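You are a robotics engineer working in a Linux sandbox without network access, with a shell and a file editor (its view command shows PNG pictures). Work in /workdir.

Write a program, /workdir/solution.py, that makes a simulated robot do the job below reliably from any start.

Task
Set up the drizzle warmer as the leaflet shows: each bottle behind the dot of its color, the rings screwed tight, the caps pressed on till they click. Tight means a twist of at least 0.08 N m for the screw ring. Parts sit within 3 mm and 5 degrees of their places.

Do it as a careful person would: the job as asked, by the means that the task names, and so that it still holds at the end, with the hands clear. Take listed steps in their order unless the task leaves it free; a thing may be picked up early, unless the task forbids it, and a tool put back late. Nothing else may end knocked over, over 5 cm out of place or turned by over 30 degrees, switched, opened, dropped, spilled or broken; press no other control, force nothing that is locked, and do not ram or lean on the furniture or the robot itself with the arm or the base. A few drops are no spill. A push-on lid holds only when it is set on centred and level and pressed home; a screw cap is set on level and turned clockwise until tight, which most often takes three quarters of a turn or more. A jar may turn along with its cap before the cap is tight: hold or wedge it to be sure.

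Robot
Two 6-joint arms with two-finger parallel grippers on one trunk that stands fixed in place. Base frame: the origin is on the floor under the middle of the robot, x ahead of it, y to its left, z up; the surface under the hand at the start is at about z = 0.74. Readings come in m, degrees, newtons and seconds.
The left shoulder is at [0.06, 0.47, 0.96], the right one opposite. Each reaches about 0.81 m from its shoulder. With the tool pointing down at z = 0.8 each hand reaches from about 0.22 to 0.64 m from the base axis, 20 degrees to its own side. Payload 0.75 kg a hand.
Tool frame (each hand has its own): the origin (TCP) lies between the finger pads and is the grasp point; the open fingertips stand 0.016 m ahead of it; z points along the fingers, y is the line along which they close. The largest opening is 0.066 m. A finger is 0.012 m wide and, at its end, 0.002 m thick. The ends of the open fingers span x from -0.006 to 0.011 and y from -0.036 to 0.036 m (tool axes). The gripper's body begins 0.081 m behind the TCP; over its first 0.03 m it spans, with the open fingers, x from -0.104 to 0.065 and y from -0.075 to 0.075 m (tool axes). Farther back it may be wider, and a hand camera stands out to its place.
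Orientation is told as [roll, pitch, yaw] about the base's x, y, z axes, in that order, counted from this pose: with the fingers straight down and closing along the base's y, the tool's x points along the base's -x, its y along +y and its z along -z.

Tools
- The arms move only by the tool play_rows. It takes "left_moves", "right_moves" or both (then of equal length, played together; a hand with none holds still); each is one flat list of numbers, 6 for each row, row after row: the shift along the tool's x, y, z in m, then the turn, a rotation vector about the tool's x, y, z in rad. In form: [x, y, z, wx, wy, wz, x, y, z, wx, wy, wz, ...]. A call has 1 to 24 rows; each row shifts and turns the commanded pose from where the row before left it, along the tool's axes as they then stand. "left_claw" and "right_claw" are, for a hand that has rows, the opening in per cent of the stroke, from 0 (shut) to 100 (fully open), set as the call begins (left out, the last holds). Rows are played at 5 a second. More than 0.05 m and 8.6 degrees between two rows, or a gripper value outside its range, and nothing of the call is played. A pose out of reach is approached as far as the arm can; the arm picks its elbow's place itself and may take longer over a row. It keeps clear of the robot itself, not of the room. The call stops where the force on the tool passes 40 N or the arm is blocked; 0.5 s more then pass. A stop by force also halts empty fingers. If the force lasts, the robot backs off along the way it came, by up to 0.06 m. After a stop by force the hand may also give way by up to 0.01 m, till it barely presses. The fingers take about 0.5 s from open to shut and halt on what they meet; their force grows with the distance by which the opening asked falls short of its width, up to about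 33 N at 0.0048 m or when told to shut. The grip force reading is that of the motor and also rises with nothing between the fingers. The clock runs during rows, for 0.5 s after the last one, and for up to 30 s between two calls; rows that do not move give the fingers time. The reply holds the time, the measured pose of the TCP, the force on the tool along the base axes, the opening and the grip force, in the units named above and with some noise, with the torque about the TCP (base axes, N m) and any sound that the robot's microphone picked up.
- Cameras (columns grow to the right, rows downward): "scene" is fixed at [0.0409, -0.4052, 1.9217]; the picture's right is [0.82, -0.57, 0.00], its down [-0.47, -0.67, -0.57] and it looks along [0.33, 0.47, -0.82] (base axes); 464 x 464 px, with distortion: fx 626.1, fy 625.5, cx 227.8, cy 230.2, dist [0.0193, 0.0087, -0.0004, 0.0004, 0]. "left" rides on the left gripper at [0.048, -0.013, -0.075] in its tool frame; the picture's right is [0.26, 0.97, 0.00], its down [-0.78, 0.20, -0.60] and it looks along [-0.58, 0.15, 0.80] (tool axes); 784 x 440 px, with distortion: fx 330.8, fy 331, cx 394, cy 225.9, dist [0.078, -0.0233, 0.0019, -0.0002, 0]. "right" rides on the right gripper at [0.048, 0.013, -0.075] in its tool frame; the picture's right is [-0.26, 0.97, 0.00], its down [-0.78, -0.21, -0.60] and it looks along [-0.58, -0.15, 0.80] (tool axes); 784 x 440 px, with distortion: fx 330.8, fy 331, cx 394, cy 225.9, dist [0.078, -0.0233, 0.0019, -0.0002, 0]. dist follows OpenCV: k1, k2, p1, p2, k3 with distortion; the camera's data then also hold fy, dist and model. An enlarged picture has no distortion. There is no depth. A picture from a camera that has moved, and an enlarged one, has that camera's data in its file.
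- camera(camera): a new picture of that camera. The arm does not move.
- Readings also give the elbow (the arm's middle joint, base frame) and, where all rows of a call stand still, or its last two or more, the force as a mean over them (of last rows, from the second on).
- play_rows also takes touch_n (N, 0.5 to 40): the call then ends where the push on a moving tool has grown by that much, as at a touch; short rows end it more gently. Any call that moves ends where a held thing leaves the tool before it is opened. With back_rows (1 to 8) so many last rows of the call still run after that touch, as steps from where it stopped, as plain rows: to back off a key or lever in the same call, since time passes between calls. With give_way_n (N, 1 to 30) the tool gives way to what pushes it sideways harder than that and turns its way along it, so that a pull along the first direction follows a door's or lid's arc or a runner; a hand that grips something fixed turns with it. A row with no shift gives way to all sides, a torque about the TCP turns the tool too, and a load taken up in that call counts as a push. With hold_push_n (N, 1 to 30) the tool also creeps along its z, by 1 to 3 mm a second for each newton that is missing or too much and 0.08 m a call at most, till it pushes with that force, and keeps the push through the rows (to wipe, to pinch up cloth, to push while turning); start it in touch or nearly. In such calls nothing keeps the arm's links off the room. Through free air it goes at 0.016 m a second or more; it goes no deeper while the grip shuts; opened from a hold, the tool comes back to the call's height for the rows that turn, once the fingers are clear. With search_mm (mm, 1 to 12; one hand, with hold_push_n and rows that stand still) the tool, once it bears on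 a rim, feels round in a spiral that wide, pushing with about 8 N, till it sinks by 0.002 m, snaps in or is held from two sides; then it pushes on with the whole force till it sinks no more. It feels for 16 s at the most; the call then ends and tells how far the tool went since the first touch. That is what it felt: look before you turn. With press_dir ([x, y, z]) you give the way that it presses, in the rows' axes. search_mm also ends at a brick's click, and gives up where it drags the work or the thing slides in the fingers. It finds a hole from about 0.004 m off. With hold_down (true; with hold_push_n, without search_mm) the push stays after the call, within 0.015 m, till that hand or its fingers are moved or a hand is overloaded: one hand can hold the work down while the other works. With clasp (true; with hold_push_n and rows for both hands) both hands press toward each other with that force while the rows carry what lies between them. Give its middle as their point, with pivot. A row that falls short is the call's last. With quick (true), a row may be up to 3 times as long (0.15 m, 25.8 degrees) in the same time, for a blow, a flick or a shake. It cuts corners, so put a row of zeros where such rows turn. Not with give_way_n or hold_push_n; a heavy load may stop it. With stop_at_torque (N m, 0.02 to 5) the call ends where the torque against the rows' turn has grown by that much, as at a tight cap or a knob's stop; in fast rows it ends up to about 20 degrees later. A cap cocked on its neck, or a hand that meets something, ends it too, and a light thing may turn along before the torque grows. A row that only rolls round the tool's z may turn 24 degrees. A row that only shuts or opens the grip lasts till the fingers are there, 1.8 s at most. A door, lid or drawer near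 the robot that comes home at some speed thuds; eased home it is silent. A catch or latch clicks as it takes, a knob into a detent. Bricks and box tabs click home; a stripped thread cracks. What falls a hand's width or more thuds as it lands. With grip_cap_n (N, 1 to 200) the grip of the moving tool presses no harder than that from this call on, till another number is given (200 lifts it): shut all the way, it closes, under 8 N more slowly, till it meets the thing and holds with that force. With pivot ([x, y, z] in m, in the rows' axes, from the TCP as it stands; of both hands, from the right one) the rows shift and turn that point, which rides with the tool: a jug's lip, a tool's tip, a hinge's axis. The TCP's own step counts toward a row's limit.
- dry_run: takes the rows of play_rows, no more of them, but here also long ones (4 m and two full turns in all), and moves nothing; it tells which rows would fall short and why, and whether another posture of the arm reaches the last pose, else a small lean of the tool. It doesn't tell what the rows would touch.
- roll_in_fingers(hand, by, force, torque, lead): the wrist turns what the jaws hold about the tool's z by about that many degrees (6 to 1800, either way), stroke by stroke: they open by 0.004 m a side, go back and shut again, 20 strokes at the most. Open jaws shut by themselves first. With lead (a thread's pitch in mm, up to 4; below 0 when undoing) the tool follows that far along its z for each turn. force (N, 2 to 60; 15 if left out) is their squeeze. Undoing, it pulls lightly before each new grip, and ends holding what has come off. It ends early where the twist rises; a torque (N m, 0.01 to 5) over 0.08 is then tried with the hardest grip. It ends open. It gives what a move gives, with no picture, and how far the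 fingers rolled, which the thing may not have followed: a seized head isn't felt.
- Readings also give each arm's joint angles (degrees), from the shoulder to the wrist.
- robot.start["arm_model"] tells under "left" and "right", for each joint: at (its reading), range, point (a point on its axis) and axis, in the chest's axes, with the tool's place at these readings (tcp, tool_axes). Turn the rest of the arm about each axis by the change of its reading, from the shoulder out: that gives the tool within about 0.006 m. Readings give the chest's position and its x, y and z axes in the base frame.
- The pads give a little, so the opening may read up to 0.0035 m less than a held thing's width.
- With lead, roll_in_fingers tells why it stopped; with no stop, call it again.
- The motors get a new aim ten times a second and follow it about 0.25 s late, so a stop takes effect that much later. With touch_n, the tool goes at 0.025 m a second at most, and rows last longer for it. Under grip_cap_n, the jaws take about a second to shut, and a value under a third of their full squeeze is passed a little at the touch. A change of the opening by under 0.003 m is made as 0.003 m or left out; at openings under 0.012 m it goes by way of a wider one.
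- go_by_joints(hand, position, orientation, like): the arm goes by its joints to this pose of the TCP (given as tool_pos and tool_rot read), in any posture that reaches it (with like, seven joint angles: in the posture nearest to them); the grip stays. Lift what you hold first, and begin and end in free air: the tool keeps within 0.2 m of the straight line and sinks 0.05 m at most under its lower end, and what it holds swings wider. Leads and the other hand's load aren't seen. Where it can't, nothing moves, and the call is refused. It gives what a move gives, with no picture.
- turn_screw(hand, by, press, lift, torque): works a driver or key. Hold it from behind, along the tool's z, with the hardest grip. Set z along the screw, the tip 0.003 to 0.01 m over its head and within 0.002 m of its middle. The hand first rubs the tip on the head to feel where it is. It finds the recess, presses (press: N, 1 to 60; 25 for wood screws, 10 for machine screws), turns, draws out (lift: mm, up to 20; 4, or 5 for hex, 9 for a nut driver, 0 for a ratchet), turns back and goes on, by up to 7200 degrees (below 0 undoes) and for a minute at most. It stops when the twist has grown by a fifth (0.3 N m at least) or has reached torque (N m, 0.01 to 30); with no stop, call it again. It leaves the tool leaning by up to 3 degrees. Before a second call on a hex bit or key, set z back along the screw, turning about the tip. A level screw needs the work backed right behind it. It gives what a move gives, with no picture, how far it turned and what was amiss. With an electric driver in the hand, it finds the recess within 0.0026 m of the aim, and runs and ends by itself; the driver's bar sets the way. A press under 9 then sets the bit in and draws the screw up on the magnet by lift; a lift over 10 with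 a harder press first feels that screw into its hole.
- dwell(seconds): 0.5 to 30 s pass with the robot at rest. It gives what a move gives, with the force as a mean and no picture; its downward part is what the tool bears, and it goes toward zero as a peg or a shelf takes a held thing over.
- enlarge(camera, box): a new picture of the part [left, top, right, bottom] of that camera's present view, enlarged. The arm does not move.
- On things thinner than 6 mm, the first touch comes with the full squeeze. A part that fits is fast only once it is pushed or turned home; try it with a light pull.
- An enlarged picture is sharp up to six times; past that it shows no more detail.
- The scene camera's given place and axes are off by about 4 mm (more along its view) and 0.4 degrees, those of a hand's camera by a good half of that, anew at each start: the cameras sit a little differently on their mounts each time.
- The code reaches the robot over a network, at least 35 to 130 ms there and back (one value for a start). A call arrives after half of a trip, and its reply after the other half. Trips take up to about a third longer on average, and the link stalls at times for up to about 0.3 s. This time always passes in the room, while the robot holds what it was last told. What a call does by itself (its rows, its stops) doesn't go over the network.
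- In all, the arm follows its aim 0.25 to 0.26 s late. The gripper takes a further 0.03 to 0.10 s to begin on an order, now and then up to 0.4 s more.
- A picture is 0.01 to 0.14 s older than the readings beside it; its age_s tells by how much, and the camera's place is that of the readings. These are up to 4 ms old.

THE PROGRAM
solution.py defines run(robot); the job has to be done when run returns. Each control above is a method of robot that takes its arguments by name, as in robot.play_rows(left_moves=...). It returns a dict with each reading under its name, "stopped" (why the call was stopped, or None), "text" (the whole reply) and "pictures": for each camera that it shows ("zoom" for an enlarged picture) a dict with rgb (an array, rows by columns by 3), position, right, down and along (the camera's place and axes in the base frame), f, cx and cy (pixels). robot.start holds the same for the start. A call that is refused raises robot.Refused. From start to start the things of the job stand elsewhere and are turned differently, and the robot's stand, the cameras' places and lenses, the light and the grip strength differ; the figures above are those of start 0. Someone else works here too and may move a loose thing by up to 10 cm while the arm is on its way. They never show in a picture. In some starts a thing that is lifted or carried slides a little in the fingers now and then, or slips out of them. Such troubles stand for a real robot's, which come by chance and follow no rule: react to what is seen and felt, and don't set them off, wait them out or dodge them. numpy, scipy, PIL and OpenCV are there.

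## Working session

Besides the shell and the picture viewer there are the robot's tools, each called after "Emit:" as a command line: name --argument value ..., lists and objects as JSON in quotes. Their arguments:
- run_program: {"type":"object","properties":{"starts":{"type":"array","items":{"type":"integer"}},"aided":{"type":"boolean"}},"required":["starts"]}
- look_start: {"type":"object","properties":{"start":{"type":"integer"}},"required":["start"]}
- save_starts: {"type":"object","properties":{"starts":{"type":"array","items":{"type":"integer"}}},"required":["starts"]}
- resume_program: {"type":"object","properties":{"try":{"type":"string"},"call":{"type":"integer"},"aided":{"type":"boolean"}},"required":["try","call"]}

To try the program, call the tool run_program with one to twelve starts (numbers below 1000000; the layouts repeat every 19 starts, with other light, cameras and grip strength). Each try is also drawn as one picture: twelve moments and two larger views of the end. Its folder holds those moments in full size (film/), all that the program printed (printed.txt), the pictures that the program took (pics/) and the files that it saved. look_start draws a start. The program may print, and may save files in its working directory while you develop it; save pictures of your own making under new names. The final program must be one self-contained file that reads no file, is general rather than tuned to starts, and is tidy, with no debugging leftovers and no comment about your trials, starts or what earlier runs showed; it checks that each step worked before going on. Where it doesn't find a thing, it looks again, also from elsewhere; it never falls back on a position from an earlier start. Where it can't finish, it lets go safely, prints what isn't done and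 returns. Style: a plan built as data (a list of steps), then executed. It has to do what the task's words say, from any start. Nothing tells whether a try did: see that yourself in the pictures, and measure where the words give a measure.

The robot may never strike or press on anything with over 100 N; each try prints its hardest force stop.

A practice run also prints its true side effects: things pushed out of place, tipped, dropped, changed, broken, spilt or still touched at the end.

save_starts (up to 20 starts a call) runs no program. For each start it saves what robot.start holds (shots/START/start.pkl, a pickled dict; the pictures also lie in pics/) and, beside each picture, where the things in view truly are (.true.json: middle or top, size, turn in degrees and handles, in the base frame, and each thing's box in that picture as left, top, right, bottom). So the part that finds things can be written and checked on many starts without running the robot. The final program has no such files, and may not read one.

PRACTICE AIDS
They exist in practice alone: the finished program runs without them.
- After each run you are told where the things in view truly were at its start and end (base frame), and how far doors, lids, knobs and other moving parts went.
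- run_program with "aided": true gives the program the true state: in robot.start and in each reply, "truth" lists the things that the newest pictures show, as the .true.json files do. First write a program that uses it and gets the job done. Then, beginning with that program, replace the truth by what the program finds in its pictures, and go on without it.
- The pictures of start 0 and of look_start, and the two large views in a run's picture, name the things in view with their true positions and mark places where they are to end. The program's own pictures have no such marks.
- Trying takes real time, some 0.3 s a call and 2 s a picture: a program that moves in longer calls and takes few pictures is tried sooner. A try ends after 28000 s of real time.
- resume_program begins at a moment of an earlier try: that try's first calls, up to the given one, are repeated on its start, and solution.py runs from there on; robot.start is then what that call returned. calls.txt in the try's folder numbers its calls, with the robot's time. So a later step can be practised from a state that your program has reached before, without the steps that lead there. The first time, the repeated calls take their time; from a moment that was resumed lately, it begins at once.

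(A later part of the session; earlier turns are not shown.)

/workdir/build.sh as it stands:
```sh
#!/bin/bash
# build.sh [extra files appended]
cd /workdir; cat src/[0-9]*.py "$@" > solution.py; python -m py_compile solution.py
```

```bash
cd /workdir && ./build.sh && sed -n 1,700p solution.py
```

```text
"""Sets up the drizzle warmer as its leaflet shows.

The arms first calibrate themselves from their own pictures. The plan (see PLAN) is then
worked off step by step; every step looks, acts and checks its result.
Lengths are in metres and angles in radians unless a name or a docstring says otherwise.
"""
import collections
import contextlib
import copy
import functools
import itertools
import re

import cv2
import numpy as np
from scipy import ndimage, sparse
from scipy.spatial import ConvexHull
from scipy.spatial.transform import Rotation

MM = 0.001
DEG = np.pi / 180
X, Y, Z = np.eye(3)
TABLE = 0.74


class Setback(Exception):
    """An attempt did not work out; the step may be tried again."""


# ---------------------------------------------------------------------------------------------
# Frames
# ---------------------------------------------------------------------------------------------

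def turn(vector):
    """Rotation matrix of a rotation vector."""
    return cv2.Rodrigues(np.asarray(vector, float))[0]


def rotvec(matrix):
    return Rotation.from_matrix(matrix).as_rotvec()


def frame(position=(0, 0, 0), axes=np.eye(3)):
    out = np.eye(4)
    out[:3, :3], out[:3, 3] = axes, position
    return out


def flat(x, y, z, yaw=0.0):
    return frame((x, y, z), turn(Z * yaw))


def inverse(pose):
    return frame(-pose[:3, 3] @ pose[:3, :3], pose[:3, :3].T)


def apply(pose, points):
    return np.asarray(points, float) @ pose[:3, :3].T + pose[:3, 3]


def shifted(pose, step):
    return frame(pose[:3, 3] + step, pose[:3, :3])


def nudged(pose, twist):
    """The pose shifted by twist[:3] and turned about its own origin by twist[3:]."""
    return frame(pose[:3, 3] + twist[:3], turn(twist[3:]) @ pose[:3, :3])


def difference(pose, other):
    """The twist that nudges `other` onto `pose`."""
    return np.r_[pose[:3, 3] - other[:3, 3], rotvec(pose[:3, :3] @ other[:3, :3].T)]


def swung(pose, point, vector):
    """The pose turned by a rotation vector about a point."""
    spin = turn(vector)
    return frame(point + spin @ (pose[:3, 3] - point), spin @ pose[:3, :3])


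def norm(vector):
    return float(np.linalg.norm(vector))


def unit(vectors):
    return vectors / np.maximum(np.linalg.norm(vectors, axis=-1, keepdims=True), 1e-12)


def wrap(angle, period=2 * np.pi):
    return (angle + period / 2) % period - period / 2


def heading(vector):
    return np.arctan2(vector[1], vector[0])


def yaw_of(pose):
    return heading(pose[:3, 0])


def lean_of(pose):
    """Angle between the pose's z axis and the vertical."""
    return np.arccos(np.clip(pose[2, 2], -1, 1))


DOWN = np.diag([-1.0, 1.0, -1.0])


def hand_pose(position, yaw, tilt=0.0):
    """Tool pose that faces `yaw` and points `tilt` forward of straight down."""
    return frame(position, turn(Z * yaw) @ turn(-Y * tilt) @ DOWN)


# ---------------------------------------------------------------------------------------------
# Arm kinematics
# ---------------------------------------------------------------------------------------------

UPPER_ARM = np.array([0.05955, 0.0, 0.3])
FOREARM = 0.3
HAND = 0.1997
FULL_SPAN = 0.6
JOINT_LOW = np.array([-170, -95, 28, -165, 8, -170]) * DEG
JOINT_HIGH = np.array([170, 69, 170, 165, 122, 170]) * DEG
SHOULDER_STOP = 67.5 * DEG
LUMPED_MASSES = (1.0, 0.8, 0.9)


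class Linkage:
    """Joints: azimuth, shoulder, elbow, forearm roll, wrist pitch, tool spin."""

    def __init__(self, shoulder):
        self.shoulder = np.asarray(shoulder, float)

    def chain(self, q):
        """Tool pose, and the axis and a point of every joint."""
        base = turn(Z * q[0])
        elbow = self.shoulder + base @ turn(Y * q[1]) @ UPPER_ARM
        forearm = base @ turn(Y * (q[1] + q[2]))
        wrist = elbow + forearm[:, 2] * FOREARM
        rolled = forearm @ turn(Z * q[3])
        tool = rolled @ turn(Y * q[4]) @ turn(Z * q[5])
        axes = np.array([Z, base[:, 1], base[:, 1], forearm[:, 2], rolled[:, 1], tool[:, 2]])
        points = np.array([self.shoulder, self.shoulder, elbow, wrist, wrist, wrist])
        return frame(wrist + tool[:, 2] * HAND, tool), axes, points

    def pose(self, q):
        return self.chain(q)[0]

    def jacobian(self, q):
        tool, axes, points = self.chain(q)
        return np.vstack([np.cross(axes, tool[:3, 3] - points).T, axes.T])

    def gravity(self, q):
        """Rough torque of the arm's own weight on every joint."""
        tool, axes, points = self.chain(q)
        places = (points[2], points[3], points[3] + tool[:3, 2] * HAND / 2)
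        torque = np.zeros(6)
        for mass, place, joints in zip(LUMPED_MASSES, places, (2, 3, 6)):
            torque[:joints] -= 9.8 * mass * np.cross(axes, place - points)[:joints, 2]
        return torque

    def wrist(self, pose):
        return pose[..., :3, 3] - HAND * pose[..., :3, 2]

    def elbow(self, q):
        return self.shoulder + Rotation.from_euler("ZY", q[..., :2]).apply(UPPER_ARM)

    def joints(self, pose):
        """Elbow-up postures for tool poses; the arm is stretched toward one out of reach."""
        x, y, z = (self.wrist(pose) - self.shoulder).T
        upper, bend = norm(UPPER_ARM), np.arctan2(UPPER_ARM[0], UPPER_ARM[2])
        span = np.clip(np.sqrt(x * x + y * y + z * z), 0.02, upper + FOREARM - 1e-6)
        azimuth = np.arctan2(y, x)
        shoulder = (np.arctan2(np.hypot(x, y), z) - bend
                    - np.arccos((upper ** 2 + span ** 2 - FOREARM ** 2) / (2 * upper * span)))
        elbow = np.arccos((span ** 2 - upper ** 2 - FOREARM ** 2) / (2 * upper * FOREARM)) + bend
        forearm = Rotation.from_euler("ZY", np.stack([azimuth, shoulder + elbow], -1))
        wrist = forearm.inv().as_matrix() @ pose[..., :3, :3]
        return np.stack([azimuth, shoulder, elbow, np.arctan2(wrist[..., 1, 2], wrist[..., 0, 2]),
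                         np.arccos(np.clip(wrist[..., 2, 2], -1, 1)),
                         np.arctan2(wrist[..., 2, 1], -wrist[..., 2, 0])], -1)

    def within_reach(self, pose):
        """The pose, drawn in toward the shoulder if it is too far out."""
        reach = self.wrist(pose) - self.shoulder
        excess = norm(reach[:2]) - np.sqrt(max(FULL_SPAN ** 2 - reach[2] ** 2, 0))
        return shifted(pose, -unit(reach * [1, 1, 0]) * max(excess, 0))


# ---------------------------------------------------------------------------------------------
# Pictures
# ---------------------------------------------------------------------------------------------

class View:
    """A picture with its lens and the calibrated pose of its camera."""

    def __init__(self, picture, arm):
        self.rgb = np.ascontiguousarray(picture["rgb"], np.uint8)
        self.size = np.array(self.rgb.shape[1::-1])
        self.focal = np.array([picture["f"], picture.get("fy", picture["f"])])
        self.centre = np.array([picture["cx"], picture["cy"]])
        self.bend = np.array(picture.get("dist", np.zeros(5)), float)
        self.arm, self.cache = arm, {}
        self.joints, self.opening = arm.q.copy(), arm.opening
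        self.pose, self.tool = arm.camera_pose(arm.q, arm.errors), arm.here

    @property
    def eye(self):
        return self.pose[:3, 3]

    def pixels(self, local):
        """Pixels of points given in the camera's frame."""
        spot = local[..., :2] / np.maximum(local[..., 2:], 0.005)
        x, y = spot[..., 0], spot[..., 1]
        k1, k2, p1, p2, _ = self.bend
        square = np.minimum(x * x + y * y, 2.2)
        skew = np.stack([2 * p1 * x * y + p2 * (square + 2 * x * x),
                         p1 * (square + 2 * y * y) + 2 * p2 * x * y], -1)
        return (spot * (1 + k1 * square + k2 * square ** 2)[..., None] + skew) * self.focal + self.centre

    def project(self, points):
        return self.pixels((np.asarray(points) - self.eye) @ self.pose[:3, :3])

    def normalised(self, pixels):
        lens = np.array([[self.focal[0], 0, self.centre[0]], [0, self.focal[1], self.centre[1]], [0, 0, 1]])
        spots = np.asarray(pixels, float).reshape(-1, 1, 2)
        return cv2.undistortPointsIter(spots, lens, self.bend, None, None, (3, 20, 1e-8))[:, 0]

    def rays(self, pixels):
        spots = self.normalised(pixels)
        return unit(np.c_[spots, np.ones(len(spots))]) @ self.pose[:3, :3].T

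    def scale(self, point):
        """Pixels per metre at a point."""
        return self.focal[0] / max((point - self.eye) @ self.pose[:3, 2], 0.02)

    def shows(self, points, border=0):
        spots = self.project(points)
        ahead = (np.asarray(points) - self.eye) @ self.pose[:3, 2] > 0.02
        return ahead & np.all((spots > border) & (spots < self.size - 1 - border), axis=-1)

    def behind_fingers(self, points, margin=0.8 * MM):
        """Whether a finger of the camera's own hand stands between points and the lens."""
        hidden = np.zeros(len(points), bool)
        for side, planes in itertools.product((1, -1), FINGER_PLANES):
            ends = apply(inverse(self.tool), np.vstack([self.eye, points])) * [1, side, 1] - Y * self.opening / 2
            heights = ends @ planes[:, :3].T + planes[:, 3] - margin
            rise = heights[1:] - heights[0]
            crossing = -heights[0] / np.where(abs(rise) < 1e-9, 1e-9, rise)
            enters = np.where(rise < 0, crossing, 0).max(1)
            leaves = np.where(rise >= 0, crossing, 1).min(1)
            hidden |= np.maximum(enters, 0) < np.minimum(leaves, 1)
        return hidden

    @property
    def fingers(self):
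        """Mask of the pixels that the camera's own fingers cover, or nearly."""
        if "fingers" not in self.cache:
            grid = np.stack(np.meshgrid(*(np.arange(2, n, 4) for n in self.size)), -1)
            hidden = self.behind_fingers(self.eye + self.rays(grid), 2.5 * MM).reshape(grid.shape[:2])
            self.cache["fingers"] = cv2.resize(hidden.astype(np.uint8), tuple(self.size), interpolation=0) > 0
        return self.cache["fingers"]

    @property
    def colours(self):
        """The logarithm of the slightly smoothed picture."""
        if "colours" not in self.cache:
            self.cache["colours"] = np.log(cv2.GaussianBlur(self.rgb.astype(np.float32), (0, 0), 0.8) + 12)
        return self.cache["colours"]

    def colours_at(self, points):
        u, v = np.clip(np.rint(self.project(points)), 0, self.size - 1).astype(int).T
        return self.colours[v, u]

    @property
    def faint(self):
        """Contrast per pixel at which an edge begins to stand out of this picture's grain."""
        if "faint" not in self.cache:
            smooth = np.log(cv2.GaussianBlur(self.rgb.astype(np.float32), (0, 0), 1.0) + 20)
            grain = np.linalg.norm(np.diff(smooth[::3], axis=1), axis=2)
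            self.cache["faint"] = 0.008 + 1.5 * float(np.percentile(grain, 35))
        return self.cache["faint"]


# ---------------------------------------------------------------------------------------------
# Shapes, and fitting their outlines to pictures
# ---------------------------------------------------------------------------------------------

# How the colour changes across an edge, going outward; ANY takes every change.
ANY, LIGHT_IN, DARK_IN, PURPLE_IN = range(4)
CUES = unit(np.array([[0, 0, 0], [-1, -1, -1], [1, 1, 1], [-1, 2, -1.0]])).astype(np.float32)
BINS = 16
AROUND = (np.arange(97) + 0.5) * 2 * np.pi / 96
MARCH = np.cumsum(0.6 * MM * 1.13 ** np.arange(28))


class Loft:
    """A stack of circles (z, radius) or rounded boxes (z, half x, half y, radius), given in mm.

    `rims` and `limbs` name the levels and the side bands whose edges show, each with its cue.
    """

    def __init__(self, levels, at=(0, 0), hollow=False, rims=None, limbs=None):
        rows = [row if len(row) == 4 else (row[0], row[1], row[1], row[1]) for row in levels]
        self.levels, self.at = np.array(rows, float) * MM, np.array([*at, 0.0]) * MM
        self.hollow, self.rims, self.limbs = hollow, rims or {}, limbs or {}

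    def rim(self, level, angles):
        """Points of a level whose outward directions have these angles."""
        z, half_x, half_y, radius = self.levels[level]
        out = np.c_[np.cos(angles), np.sin(angles), np.zeros(len(angles))]
        return self.at + np.sign(out) * [half_x - radius, half_y - radius, 0] + out * radius + Z * z, out

    def surface(self, spacing):
        """Points all over the side walls."""
        z = self.levels[:, 0]
        heights = np.unique(np.r_[z, np.arange(z[0], z[-1], 2 * spacing)])
        rims = np.array([self.evenly(level, spacing, self.levels[:, 1:3].max(0).sum() * 4)[0] for level in range(len(z))])
        return np.array([[np.interp(heights, z, column) for column in line.T] for line in rims.transpose(1, 0, 2)]
                        ).transpose(0, 2, 1).reshape(-1, 3)

    def evenly(self, level, spacing, length=None):
        """Evenly spaced points round a level, and their outward directions."""
        points, out = self.rim(level, AROUND)
        way = np.r_[0, np.cumsum(np.linalg.norm(np.diff(points, axis=0), axis=1))]
        stops = np.linspace(0, way[-1], max(12, int((length or way[-1]) / spacing)), endpoint=False)
        points, out = (np.stack([np.interp(stops, way, c) for c in a.T], 1) for a in (points, out))
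        return points, unit(out)

    def contains(self, points, slack):
        """Whether points lie more than `slack` inside the side walls."""
        local, z = points - self.at, self.levels[:, 0]
        half_x, half_y, radius = (np.interp(local[..., 2], z, self.levels[:, k]) for k in (1, 2, 3))
        dx, dy = abs(local[..., 0]) - half_x + radius, abs(local[..., 1]) - half_y + radius
        gap = np.hypot(np.maximum(dx, 0), np.maximum(dy, 0)) + np.minimum(np.maximum(dx, dy), 0) - radius
        return (gap < -slack) & (local[..., 2] > z[0] + slack) & (local[..., 2] < z[-1] - slack)

    def edges(self, eye, spacing):
        """Samples of the edges seen from `eye`, as (points, tangents, outward directions, cue)."""
        for level, cue in self.rims.items():
            points, out = self.evenly(level, spacing)
            yield points, np.cross(Z, out), out, cue
        for band, cue in self.limbs.items():
            (low, out), (high, _) = self.rim(band, AROUND), self.rim(band + 1, AROUND)
            facing = (np.cross(np.cross(Z, out), high - low) * (eye - low)).sum(1)
            for k in np.nonzero(facing[:-1] * facing[1:] < 0)[0]:
                share = facing[k] / (facing[k] - facing[k + 1])
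                angle = AROUND[k:k + 1] + share * (AROUND[1] - AROUND[0])
                (start, normal), (end, _) = self.rim(band, angle), self.rim(band + 1, angle)
                yield (*line_samples(start[0], end[0], normal[0], spacing), cue)


def line_samples(start, end, outward, spacing):
    count = max(2, int(norm(end - start) / spacing))
    points = start + (np.arange(count)[:, None] + 0.5) / count * (end - start)
    return points, np.tile(unit(end - start), (count, 1)), np.tile(outward, (count, 1))
< truncated lines 357-443 >
...return power / (power + view.faint ** 2)


@functools.lru_cache(12)
def edge_directions(view, cue, shrink):
    """For every direction, how clearly an edge of this cue lies at each pixel."""
    small = cv2.resize(view.rgb, None, fx=1 / shrink, fy=1 / shrink, interpolation=cv2.INTER_AREA)
    smooth = np.log(cv2.GaussianBlur(small.astype(np.float32), (0, 0), 0.9) + 20)
    dx, dy = (cv2.Sobel(smooth, cv2.CV_32F, i, 1 - i, scale=0.125) for i in (1, 0))
    if cue == ANY:
        xx, xy, yy = (dx * dx).sum(2), (dx * dy).sum(2), (dy * dy).sum(2)
        size, angle = np.sqrt(xx + yy), 0.5 * np.arctan2(2 * xy, xx - yy)
    else:
        size, angle = cv2.cartToPolar(dx @ CUES[cue], dy @ CUES[cue])
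    clear = 255 * clearness(size, view) * (0.4 + 0.6 * size / (cv2.dilate(size, np.ones((3, 3))) + 1e-6))
    agree = (np.cos(angle - k * np.float32(2 * np.pi / BINS)) for k in range(BINS))
    return np.array([(clear * np.square(np.square(a * a * (a > 0) if cue else a * a))).astype(np.uint8) for a in agree])


def edge_maps(view, cue, shrink, slack):
    """Like edge_directions, for edges within `slack` of each pixel."""
    maps, box = edge_directions(view, cue, shrink), (2 * slack + 1,) * 2
    return np.array([cv2.blur(cv2.dilate(m, np.ones(box)), box) for m in maps]) if slack else maps


def search(outlines, origin, freedom):
    """Coarse to fine: the mix of the freedoms that lays most samples on edges."""
    random = np.random.default_rng(0)
    outlines = [o for o in outlines if len(o.points)]
    slopes = [o.slopes(origin, freedom) for o in outlines]
    sway = np.sqrt(np.vstack([(s ** 2).sum(1) for s in slopes]).mean(0))
    trials = 1.3 * random.normal(size=(3000, len(sway)))
    blur = max(norm(sway) / 7, 1.0)
    for _ in range(5):
        score, count = -0.006 * (trials ** 2).sum(1), sum(min(len(o.points), 160) for o in outlines)
        for outline, slope in zip(outlines, slopes):
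            some = np.linspace(0, len(slope) - 1, min(len(slope), 160)).astype(int)
            shrink = 2 if outline.view.focal[0] > 600 or blur > 3 else 1
            bins = np.round(np.arctan2(*outline.normals[some].T[::-1]) * BINS / (2 * np.pi)).astype(int) % BINS
            spots = (outline.spots[some, :, None] + slope[some] @ trials.T + 0.5) / shrink
            for cue in set(outline.cues[some]):
                maps = edge_maps(outline.view, cue, shrink, int(blur / shrink))
                own = outline.cues[some] == cue
                u, v = (np.clip(spots[own, k], 0, maps.shape[2 - k] - 1).astype(int) for k in (0, 1))
                score += maps[bins[own, None], v, u].sum(0) / (255.0 * count)
        best = trials[np.argsort(-score)[:60]]
        jitter = np.minimum(0.8 * blur / np.maximum(sway, 1e-6), 0.4)
        trials = np.vstack([best, np.repeat(best, 24, 0) + jitter * random.normal(size=(1440, len(sway)))])
        blur = max(blur * 0.55, 0.7)
    return best[0]


class Fit:
    """A shape fitted to views, starting from `pose` and free along the 1-sigma twists in `freedom`.

    `support` is the share of the shown outline that lies on edges; a long shape's ends have to agree too.
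    `share` tells how much of the outline shows.
    """

    def __init__(self, shape, pose, views, freedom, others=(), coarse=True):
        self.pose, self.support, self.share = pose, 0.0, 0.0
        origin, state = pose[:3, 3], np.zeros(freedom.shape[1])
        for reach in ([None] if coarse else []) + [4, 3, 2, 2]:
            self.outlines = [o for o in (Outline(shape, self.pose, v, others) for v in views) if len(o.points)]
            if sum(len(o.points) for o in self.outlines) < 12:
                self.support = 0.0
                return
            if reach is None:
                state = search(self.outlines, origin, freedom)
            else:
                state = self.refined(state, freedom, reach)
            self.pose = nudged(pose, freedom @ state)
        self.share = max(o.share for o in self.outlines)

    def refined(self, state, freedom, reach):
        slope = np.vstack([np.einsum("nak,na->nk", o.slopes(self.pose[:3, 3], freedom), o.normals)
                           for o in self.outlines])
        gap, clear = np.hstack([o.nearest_edges(reach) for o in self.outlines])
        near = np.concatenate([np.full(len(o.points), np.hypot(0.7, 0.1 * MM * o.view.scale(self.pose[:3, 3])))
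                               for o in self.outlines])
        change = np.zeros(len(state))
        for _ in range(4):
            agree = clear / (1 + ((gap - slope @ change) / near) ** 2) ** 2
            weight = agree / near ** 2 * min(1, 60 / len(gap))
            normal = slope.T @ (slope * weight[:, None]) + np.eye(len(state))
            change = np.linalg.solve(normal, slope.T @ (weight * gap) - state)
        match = clear / (1 + ((gap - slope @ change) / (1.5 * near)) ** 4)
        crosswise = match[np.concatenate([o.crosswise for o in self.outlines])]
        self.support = float(min(match.mean(), 2 * crosswise.mean() if len(crosswise) > 5 else 1))
        return state + change


def freedoms(shift=(0, 0, 0), spin=(0, 0, 0), axes=np.eye(3), lever=(0, 0, 0)):
    """Twists along and about `axes` (mm, degrees); `lever` leads from the turns' centre to the origin."""
    shifts = [np.r_[axis * size * MM, 0, 0, 0] for axis, size in zip(axes.T, shift) if size]
    spins = [np.r_[np.cross(axis, lever), axis] * size * DEG for axis, size in zip(axes.T, spin) if size]
    return np.array(shifts + spins).T


# ---------------------------------------------------------------------------------------------
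# The kit and the gripper. Every part's origin is the middle of its foot. The warmer's origin lies
# under the middle of its well, its x axis runs along the well and its dots are on the -y side.
# ---------------------------------------------------------------------------------------------

SLOT_X = (-84, -28, 28, 84)
DOT_Y, DOT_RADIUS = -46, 9.4
PROBE_HOLE = (135, 0)
# Heights of the parts' feet: on the warmer, above the table; on a bottle, above the bottle's foot.
WARMER_TOP, LINER_SEAT, COVER_SEAT, BOTTLE_SEAT, PROBE_SEAT = np.array([50, 16, 53.5, 20, 16]) * MM
NOZZLE_SEAT, RING_START, RING_SEAT, CAP_SEAT = np.array([102, 98.8, 93, 126.7]) * MM

WARMER = Shape(
    Loft([(0, 152, 56, 8), (50, 152, 56, 8)], at=(0, -12), rims={1: LIGHT_IN}),
    Loft([(16, 115.8, 25.8, 1.5), (50, 115.8, 25.8, 1.5)], hollow=True, rims={1: DARK_IN}),
    Loft([(16, 2.6, 2.6, 1.6), (50, 2.6, 2.6, 1.6)], at=PROBE_HOLE, hollow=True, rims={1: DARK_IN}),
    *[Loft([(49.9, DOT_RADIUS), (50, DOT_RADIUS)], at=(x, DOT_Y), rims={1: DARK_IN}) for x in SLOT_X])
LINER = Shape(
    Loft([(0, 114.8, 24.8, 5.5), (45.6, 114.8, 24.8, 5.5)]),
    Loft([(2, 112.5, 22.2, 3.2), (45.6, 112.5, 22.2, 3.2)], hollow=True, rims={1: DARK_IN}))
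LINER_HULL = Shape(LINER.lofts[0])
COVER = Shape(
    Loft([(0, 119, 29, 1), (13, 119, 29, 1)], rims={1: PURPLE_IN}),
    Loft([(0, 116, 26, 1), (9, 116, 26, 1)], hollow=True),
    *[Loft([(9, 18.8, 18.8, 7), (13, 18.8, 18.8, 7)], at=(x, 0), hollow=True, rims={0: ANY, 1: ANY}) for x in SLOT_X])
BOTTLE = Shape(
    Loft([(0, 18, 18, 8.5), (72, 18, 18, 8.5), (78.7, 18, 18, 8.5), (86, 12.2, 12.2, 5.5)],
         rims={0: ANY, 1: ANY, 2: ANY, 3: ANY}, limbs={0: ANY, 1: ANY}),
    Loft([(86, 11.5), (93, 11.5), (94, 12.2), (100.5, 12.2), (102, 11.4)], rims={4: ANY}),
    Loft([(102, 7.9), (107.8, 7.9), (110, 6.5)], rims={2: ANY}, limbs={0: ANY}),
    Loft([(110, 5), (110.05, 5)], rims={1: DARK_IN}))
NOZZLE = Shape(
    Loft([(0, 12), (2, 12)], rims={1: ANY}),
    Loft([(2, 9.5), (13, 9.5), (24, 6.05)], rims={0: ANY, 2: ANY}, limbs={0: ANY, 1: ANY}),
    Loft([(24, 4), (31.3, 4), (33, 2.8)], rims={2: ANY}, limbs={0: ANY}),
    Loft([(30, 1.3), (33, 1.3)], hollow=True, rims={1: DARK_IN}))
RING = Shape(
    Loft([(0, 16.6), (13, 16.6), (14, 15.5)], rims={0: ANY, 1: ANY}, limbs={0: ANY}),
    Loft([(0, 13), (11.3, 13), (11.4, 10.5), (14, 10.5)], hollow=True, rims={3: ANY}))
CAP = Shape(
    Loft([(0, 7), (9.4, 7), (16, 7), (18, 6.3), (19, 5.4)], rims={0: ANY, 1: ANY, 3: ANY, 4: ANY}, limbs={0: ANY, 1: ANY}),
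    Loft([(0, 4.3), (9, 4.3)], hollow=True, rims={0: DARK_IN}))
PROBE = Shape(
    Loft([(66, 4), (68.3, 14.4), (79.3, 14.4), (80.5, 13)], rims={1: ANY, 2: ANY, 3: ANY}, limbs={1: ANY}),
    Loft([(0, 0.5), (3, 2), (66, 2)], limbs={0: ANY, 1: ANY}))
STAND = Shape(
    Loft([(0, 25, 25, 1), (42, 25, 25, 1)], rims={1: ANY}),
    Loft([(10, 2.6), (42, 2.6)], hollow=True, rims={1: DARK_IN}))

FINGERTIP = np.array([4.3, 0, 16.4]) * MM
STROKE, SLACK = 66 * MM, 12 * MM
PITCH_STEP = 7.5
ALL_ROUND = np.arange(0, 360, 7.5)


def opening_for(width):
    return min(width + SLACK, STROKE)


class Grip:
    """Where the fingers take a part (mm, degrees): their tips `height` above its foot and `aside` from
    its middle, where it is `width` wide. The tool may face `facings` in the part's frame, pitch about
    its closing line by up to `pitch`, and lean across that line by `leans`; the fingers open by `slack`.
    A `makeshift` serves only to move the part. What is pinched by a thin wall comes into line with the fingers.
    """

    def __init__(self, height, width, pitch, facings=ALL_ROUND, leans=(0,), aside=0, cost=0.0, makeshift=False, slack=12):
        self.height, self.width, self.aside, self.pinch = height * MM, width * MM, aside * MM, width < 4
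        self.opening = min(self.width + slack * MM, STROKE)
        self.pitches = np.arange(-(pitch // PITCH_STEP), pitch // PITCH_STEP + 1) * PITCH_STEP
        self.facings, self.leans, self.cost, self.makeshift = facings, leans, cost, makeshift


class Hold:
    """A grip at one facing, lean and pitch; `tool` is the tool's pose in the part's frame."""

    def __init__(self, grip, facing, lean, pitch):
        self.grip, self.facing, self.pitch = grip, facing * DEG, pitch * DEG
        axes = turn(X * lean * DEG) @ turn(-Y * self.pitch) @ DOWN
        tips = Y * grip.aside + Z * (grip.height + (2 + 4 * abs(np.sin(self.pitch))) * MM) + axes[:, 2] * 2 * MM
        self.tool = flat(0, 0, 0, self.facing) @ frame(tips - axes @ FINGERTIP, axes)
        self.cost = grip.cost + grip.pinch * (lean / 25) ** 2


class Kind:
    """A sort of part.

    period: the turn about its axis after which it looks the same (0 if round);
    sure: the support from which a sighting needs no closer look;
    rests: the ways it can lie on the table, as (lean of its axis, height of its origin);
    tint: how its colour differs from the table's; marks: points on it (mm) that help to calibrate;
    pitch: the one at which it is best held for putting it in place.
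    Holds that differ only by the part's symmetry form a family. Its neighbours differ by a pitch step,
    and it is `shut` into another one if the part turns as the fingers close.
    """

    def __init__(self, name, shape, count, period, sure, rests, grips=(), tint=None, marks=(), pitch=0):
        self.name, self.shape, self.count, self.period, self.sure = name, shape, count, period * DEG, sure
        self.tint, self.marks, self.pitch = tint, np.array(marks) * MM, pitch * DEG
        self.rests = [frame((-np.sin(lean * DEG) * shape.height / 2, 0, lift * MM), turn(Y * lean * DEG))
                      for lean, lift in rests]
        self.holds, members = [], {}
        for grip in grips:
            for facing, lean, pitch in itertools.product(grip.facings, grip.leans, grip.pitches):
                members.setdefault((grip, facing % period if period else 0, lean, pitch), []).append(len(self.holds))
                self.holds.append(Hold(grip, facing, lean, pitch))
        self.tools = np.array([hold.tool for hold in self.holds])
        self.openings = np.array([hold.grip.opening for hold in self.holds])
        self.families = np.array(list(members.values()))
        order = {family: index for index, family in enumerate(members)}
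        self.neighbours = np.array([[order.get((*family[:3], family[3] + step * PITCH_STEP), index) for step in (0, -1, 1)]
                                    for family, index in order.items()])
        self.shut = np.array([order[grip, facing, 0 if grip.pinch else lean, pitch] for grip, facing, lean, pitch in order])


UPRIGHT, ALONG, ACROSS = (0, 0), (0, 180), (90, 270)
PURPLE, RED = unit(np.array([[1, -6, 5], [9, -5, -4.0]]))
KINDS = {kind.name: kind for kind in (
    Kind("warmer", WARMER, 1, 360, 0.4, [UPRIGHT], marks=[(x, y, 50) for x in (-100, 100) for y in (-46, 26)]),
    Kind("cover", COVER, 1, 180, 0.55, [UPRIGHT], [Grip(3, 58, 45, ALONG), Grip(5, 18.4, 38, ACROSS, cost=2)],
         PURPLE, [(-84, 0, 12), (84, 0, 12)]),
    Kind("liner", LINER, 1, 180, 0.72, [UPRIGHT],
         [Grip(28, 50, 45, ALONG), Grip(37, 50, 45, ALONG, cost=2),
          *[Grip(26, 2.5, 23, ACROSS, aside=aside, cost=5, slack=20) for aside in (-113.6, 113.6)],
          *[Grip(34, 2.5, 30, ALONG, range(-45, 46, 15), aside, 4, True, 24) for aside in (-23.6, 23.6)]]),
    Kind("stand", STAND, 1, 90, 0.6, [UPRIGHT]),
    Kind("bottle", BOTTLE, 4, 90, 0.44, [UPRIGHT, (90, 18)], [Grip(90, 24.4, 143, ALL_ROUND[::2])], marks=[(0, 0, 85)]),
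    Kind("ring", RING, 4, 0, 0.55, [UPRIGHT, (90, 16.4), (180, 14)],
         [Grip(4, 32.8, 180), Grip(7, 32.8, 53, cost=2, makeshift=True),
          *[Grip(6, 9, 45, aside=aside, cost=6, makeshift=True) for aside in (-12, 12)]], PURPLE, [(0, 0, 11)]),
    Kind("cap", CAP, 4, 0, 0.7, [UPRIGHT, (90, 7), (180, 19)],
         [Grip(5, 14, 180), Grip(7.5, 19, 0, leans=(-90, 90), cost=2, makeshift=True)], RED),
    Kind("thermometer", PROBE, 1, 0, 0.6, [(79.3, 1.4)], [Grip(69, 28.8, 128, slack=7)], pitch=20),
    Kind("nozzle", NOZZLE, 4, 0, 0.6, [UPRIGHT, (105, 12.1)],
         [Grip(5, 19, 158), Grip(24, 8, 53, cost=3, makeshift=True)]))}

# One finger in the tool frame (mm), with y counted outward from its tip.
FINGER_PIECES = [np.array([[-0.9, 0, 16.3], [9.4, 0, 16.5], [9.4, 2, 16.5], [-0.9, 2, 16.3],
                           [-24, 6.3, -48], [20.3, 5.4, -38], [20.3, 24.4, -38], [-24, 30, -48]]),
                 np.array([(x, y, z) for x, z in ((15, -37), (26, -45), (28, -51), (25, -57), (20, -71),
                                                  (-31, -71), (-30, -50)) for y in (6, 30)])]
FINGER_PLANES = [ConvexHull(piece * MM).equations for piece in FINGER_PIECES]
FINGER_EDGES = [([9.38, 0, 16.51], [-0.87, -0.16, 16.2], Z),
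                ([-0.87, -0.16, 16.2], [-15.22, 3.78, -23.8], -X),
                ([9.19, 2.89, 14.56], [14.97, 14.44, -13.44], X)]


class Fingertips:
    """The edges that the open fingers show against the room."""
    radius, long = 0.04, False

    @staticmethod
    def edges(eye, spacing):
        return [(*line_samples(*((np.array([start, end]) * MM + Y * STROKE / 2) * [1, side, 1]), out, spacing), DARK_IN)
                for start, end, out in FINGER_EDGES for side in (1, -1)]

    @staticmethod
    def hides(points, eye):
        return np.zeros(len(points), bool)
```

```bash
cd /workdir && ./build.sh exp/x_dbg.py && tail -5 solution.py && df -h /workdir | tail -1 && du -sh runs && free -m
```

```text
    """cases: (clock, folder, call, first, last); the one nearest in clock is taken."""
    global run
    def pick(robot):
        case=min(cases,key=lambda c:abs(c[0]-robot.start['clock']));resumed(*case[1:]);run(robot)
    run=pick
/dev/vda        252G   13G   69G  16% /
11G	runs
               total        used        free      shared  buff/cache   available
Mem:            3984         334        3697          13         152        3650
Swap:              0           0           0
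```

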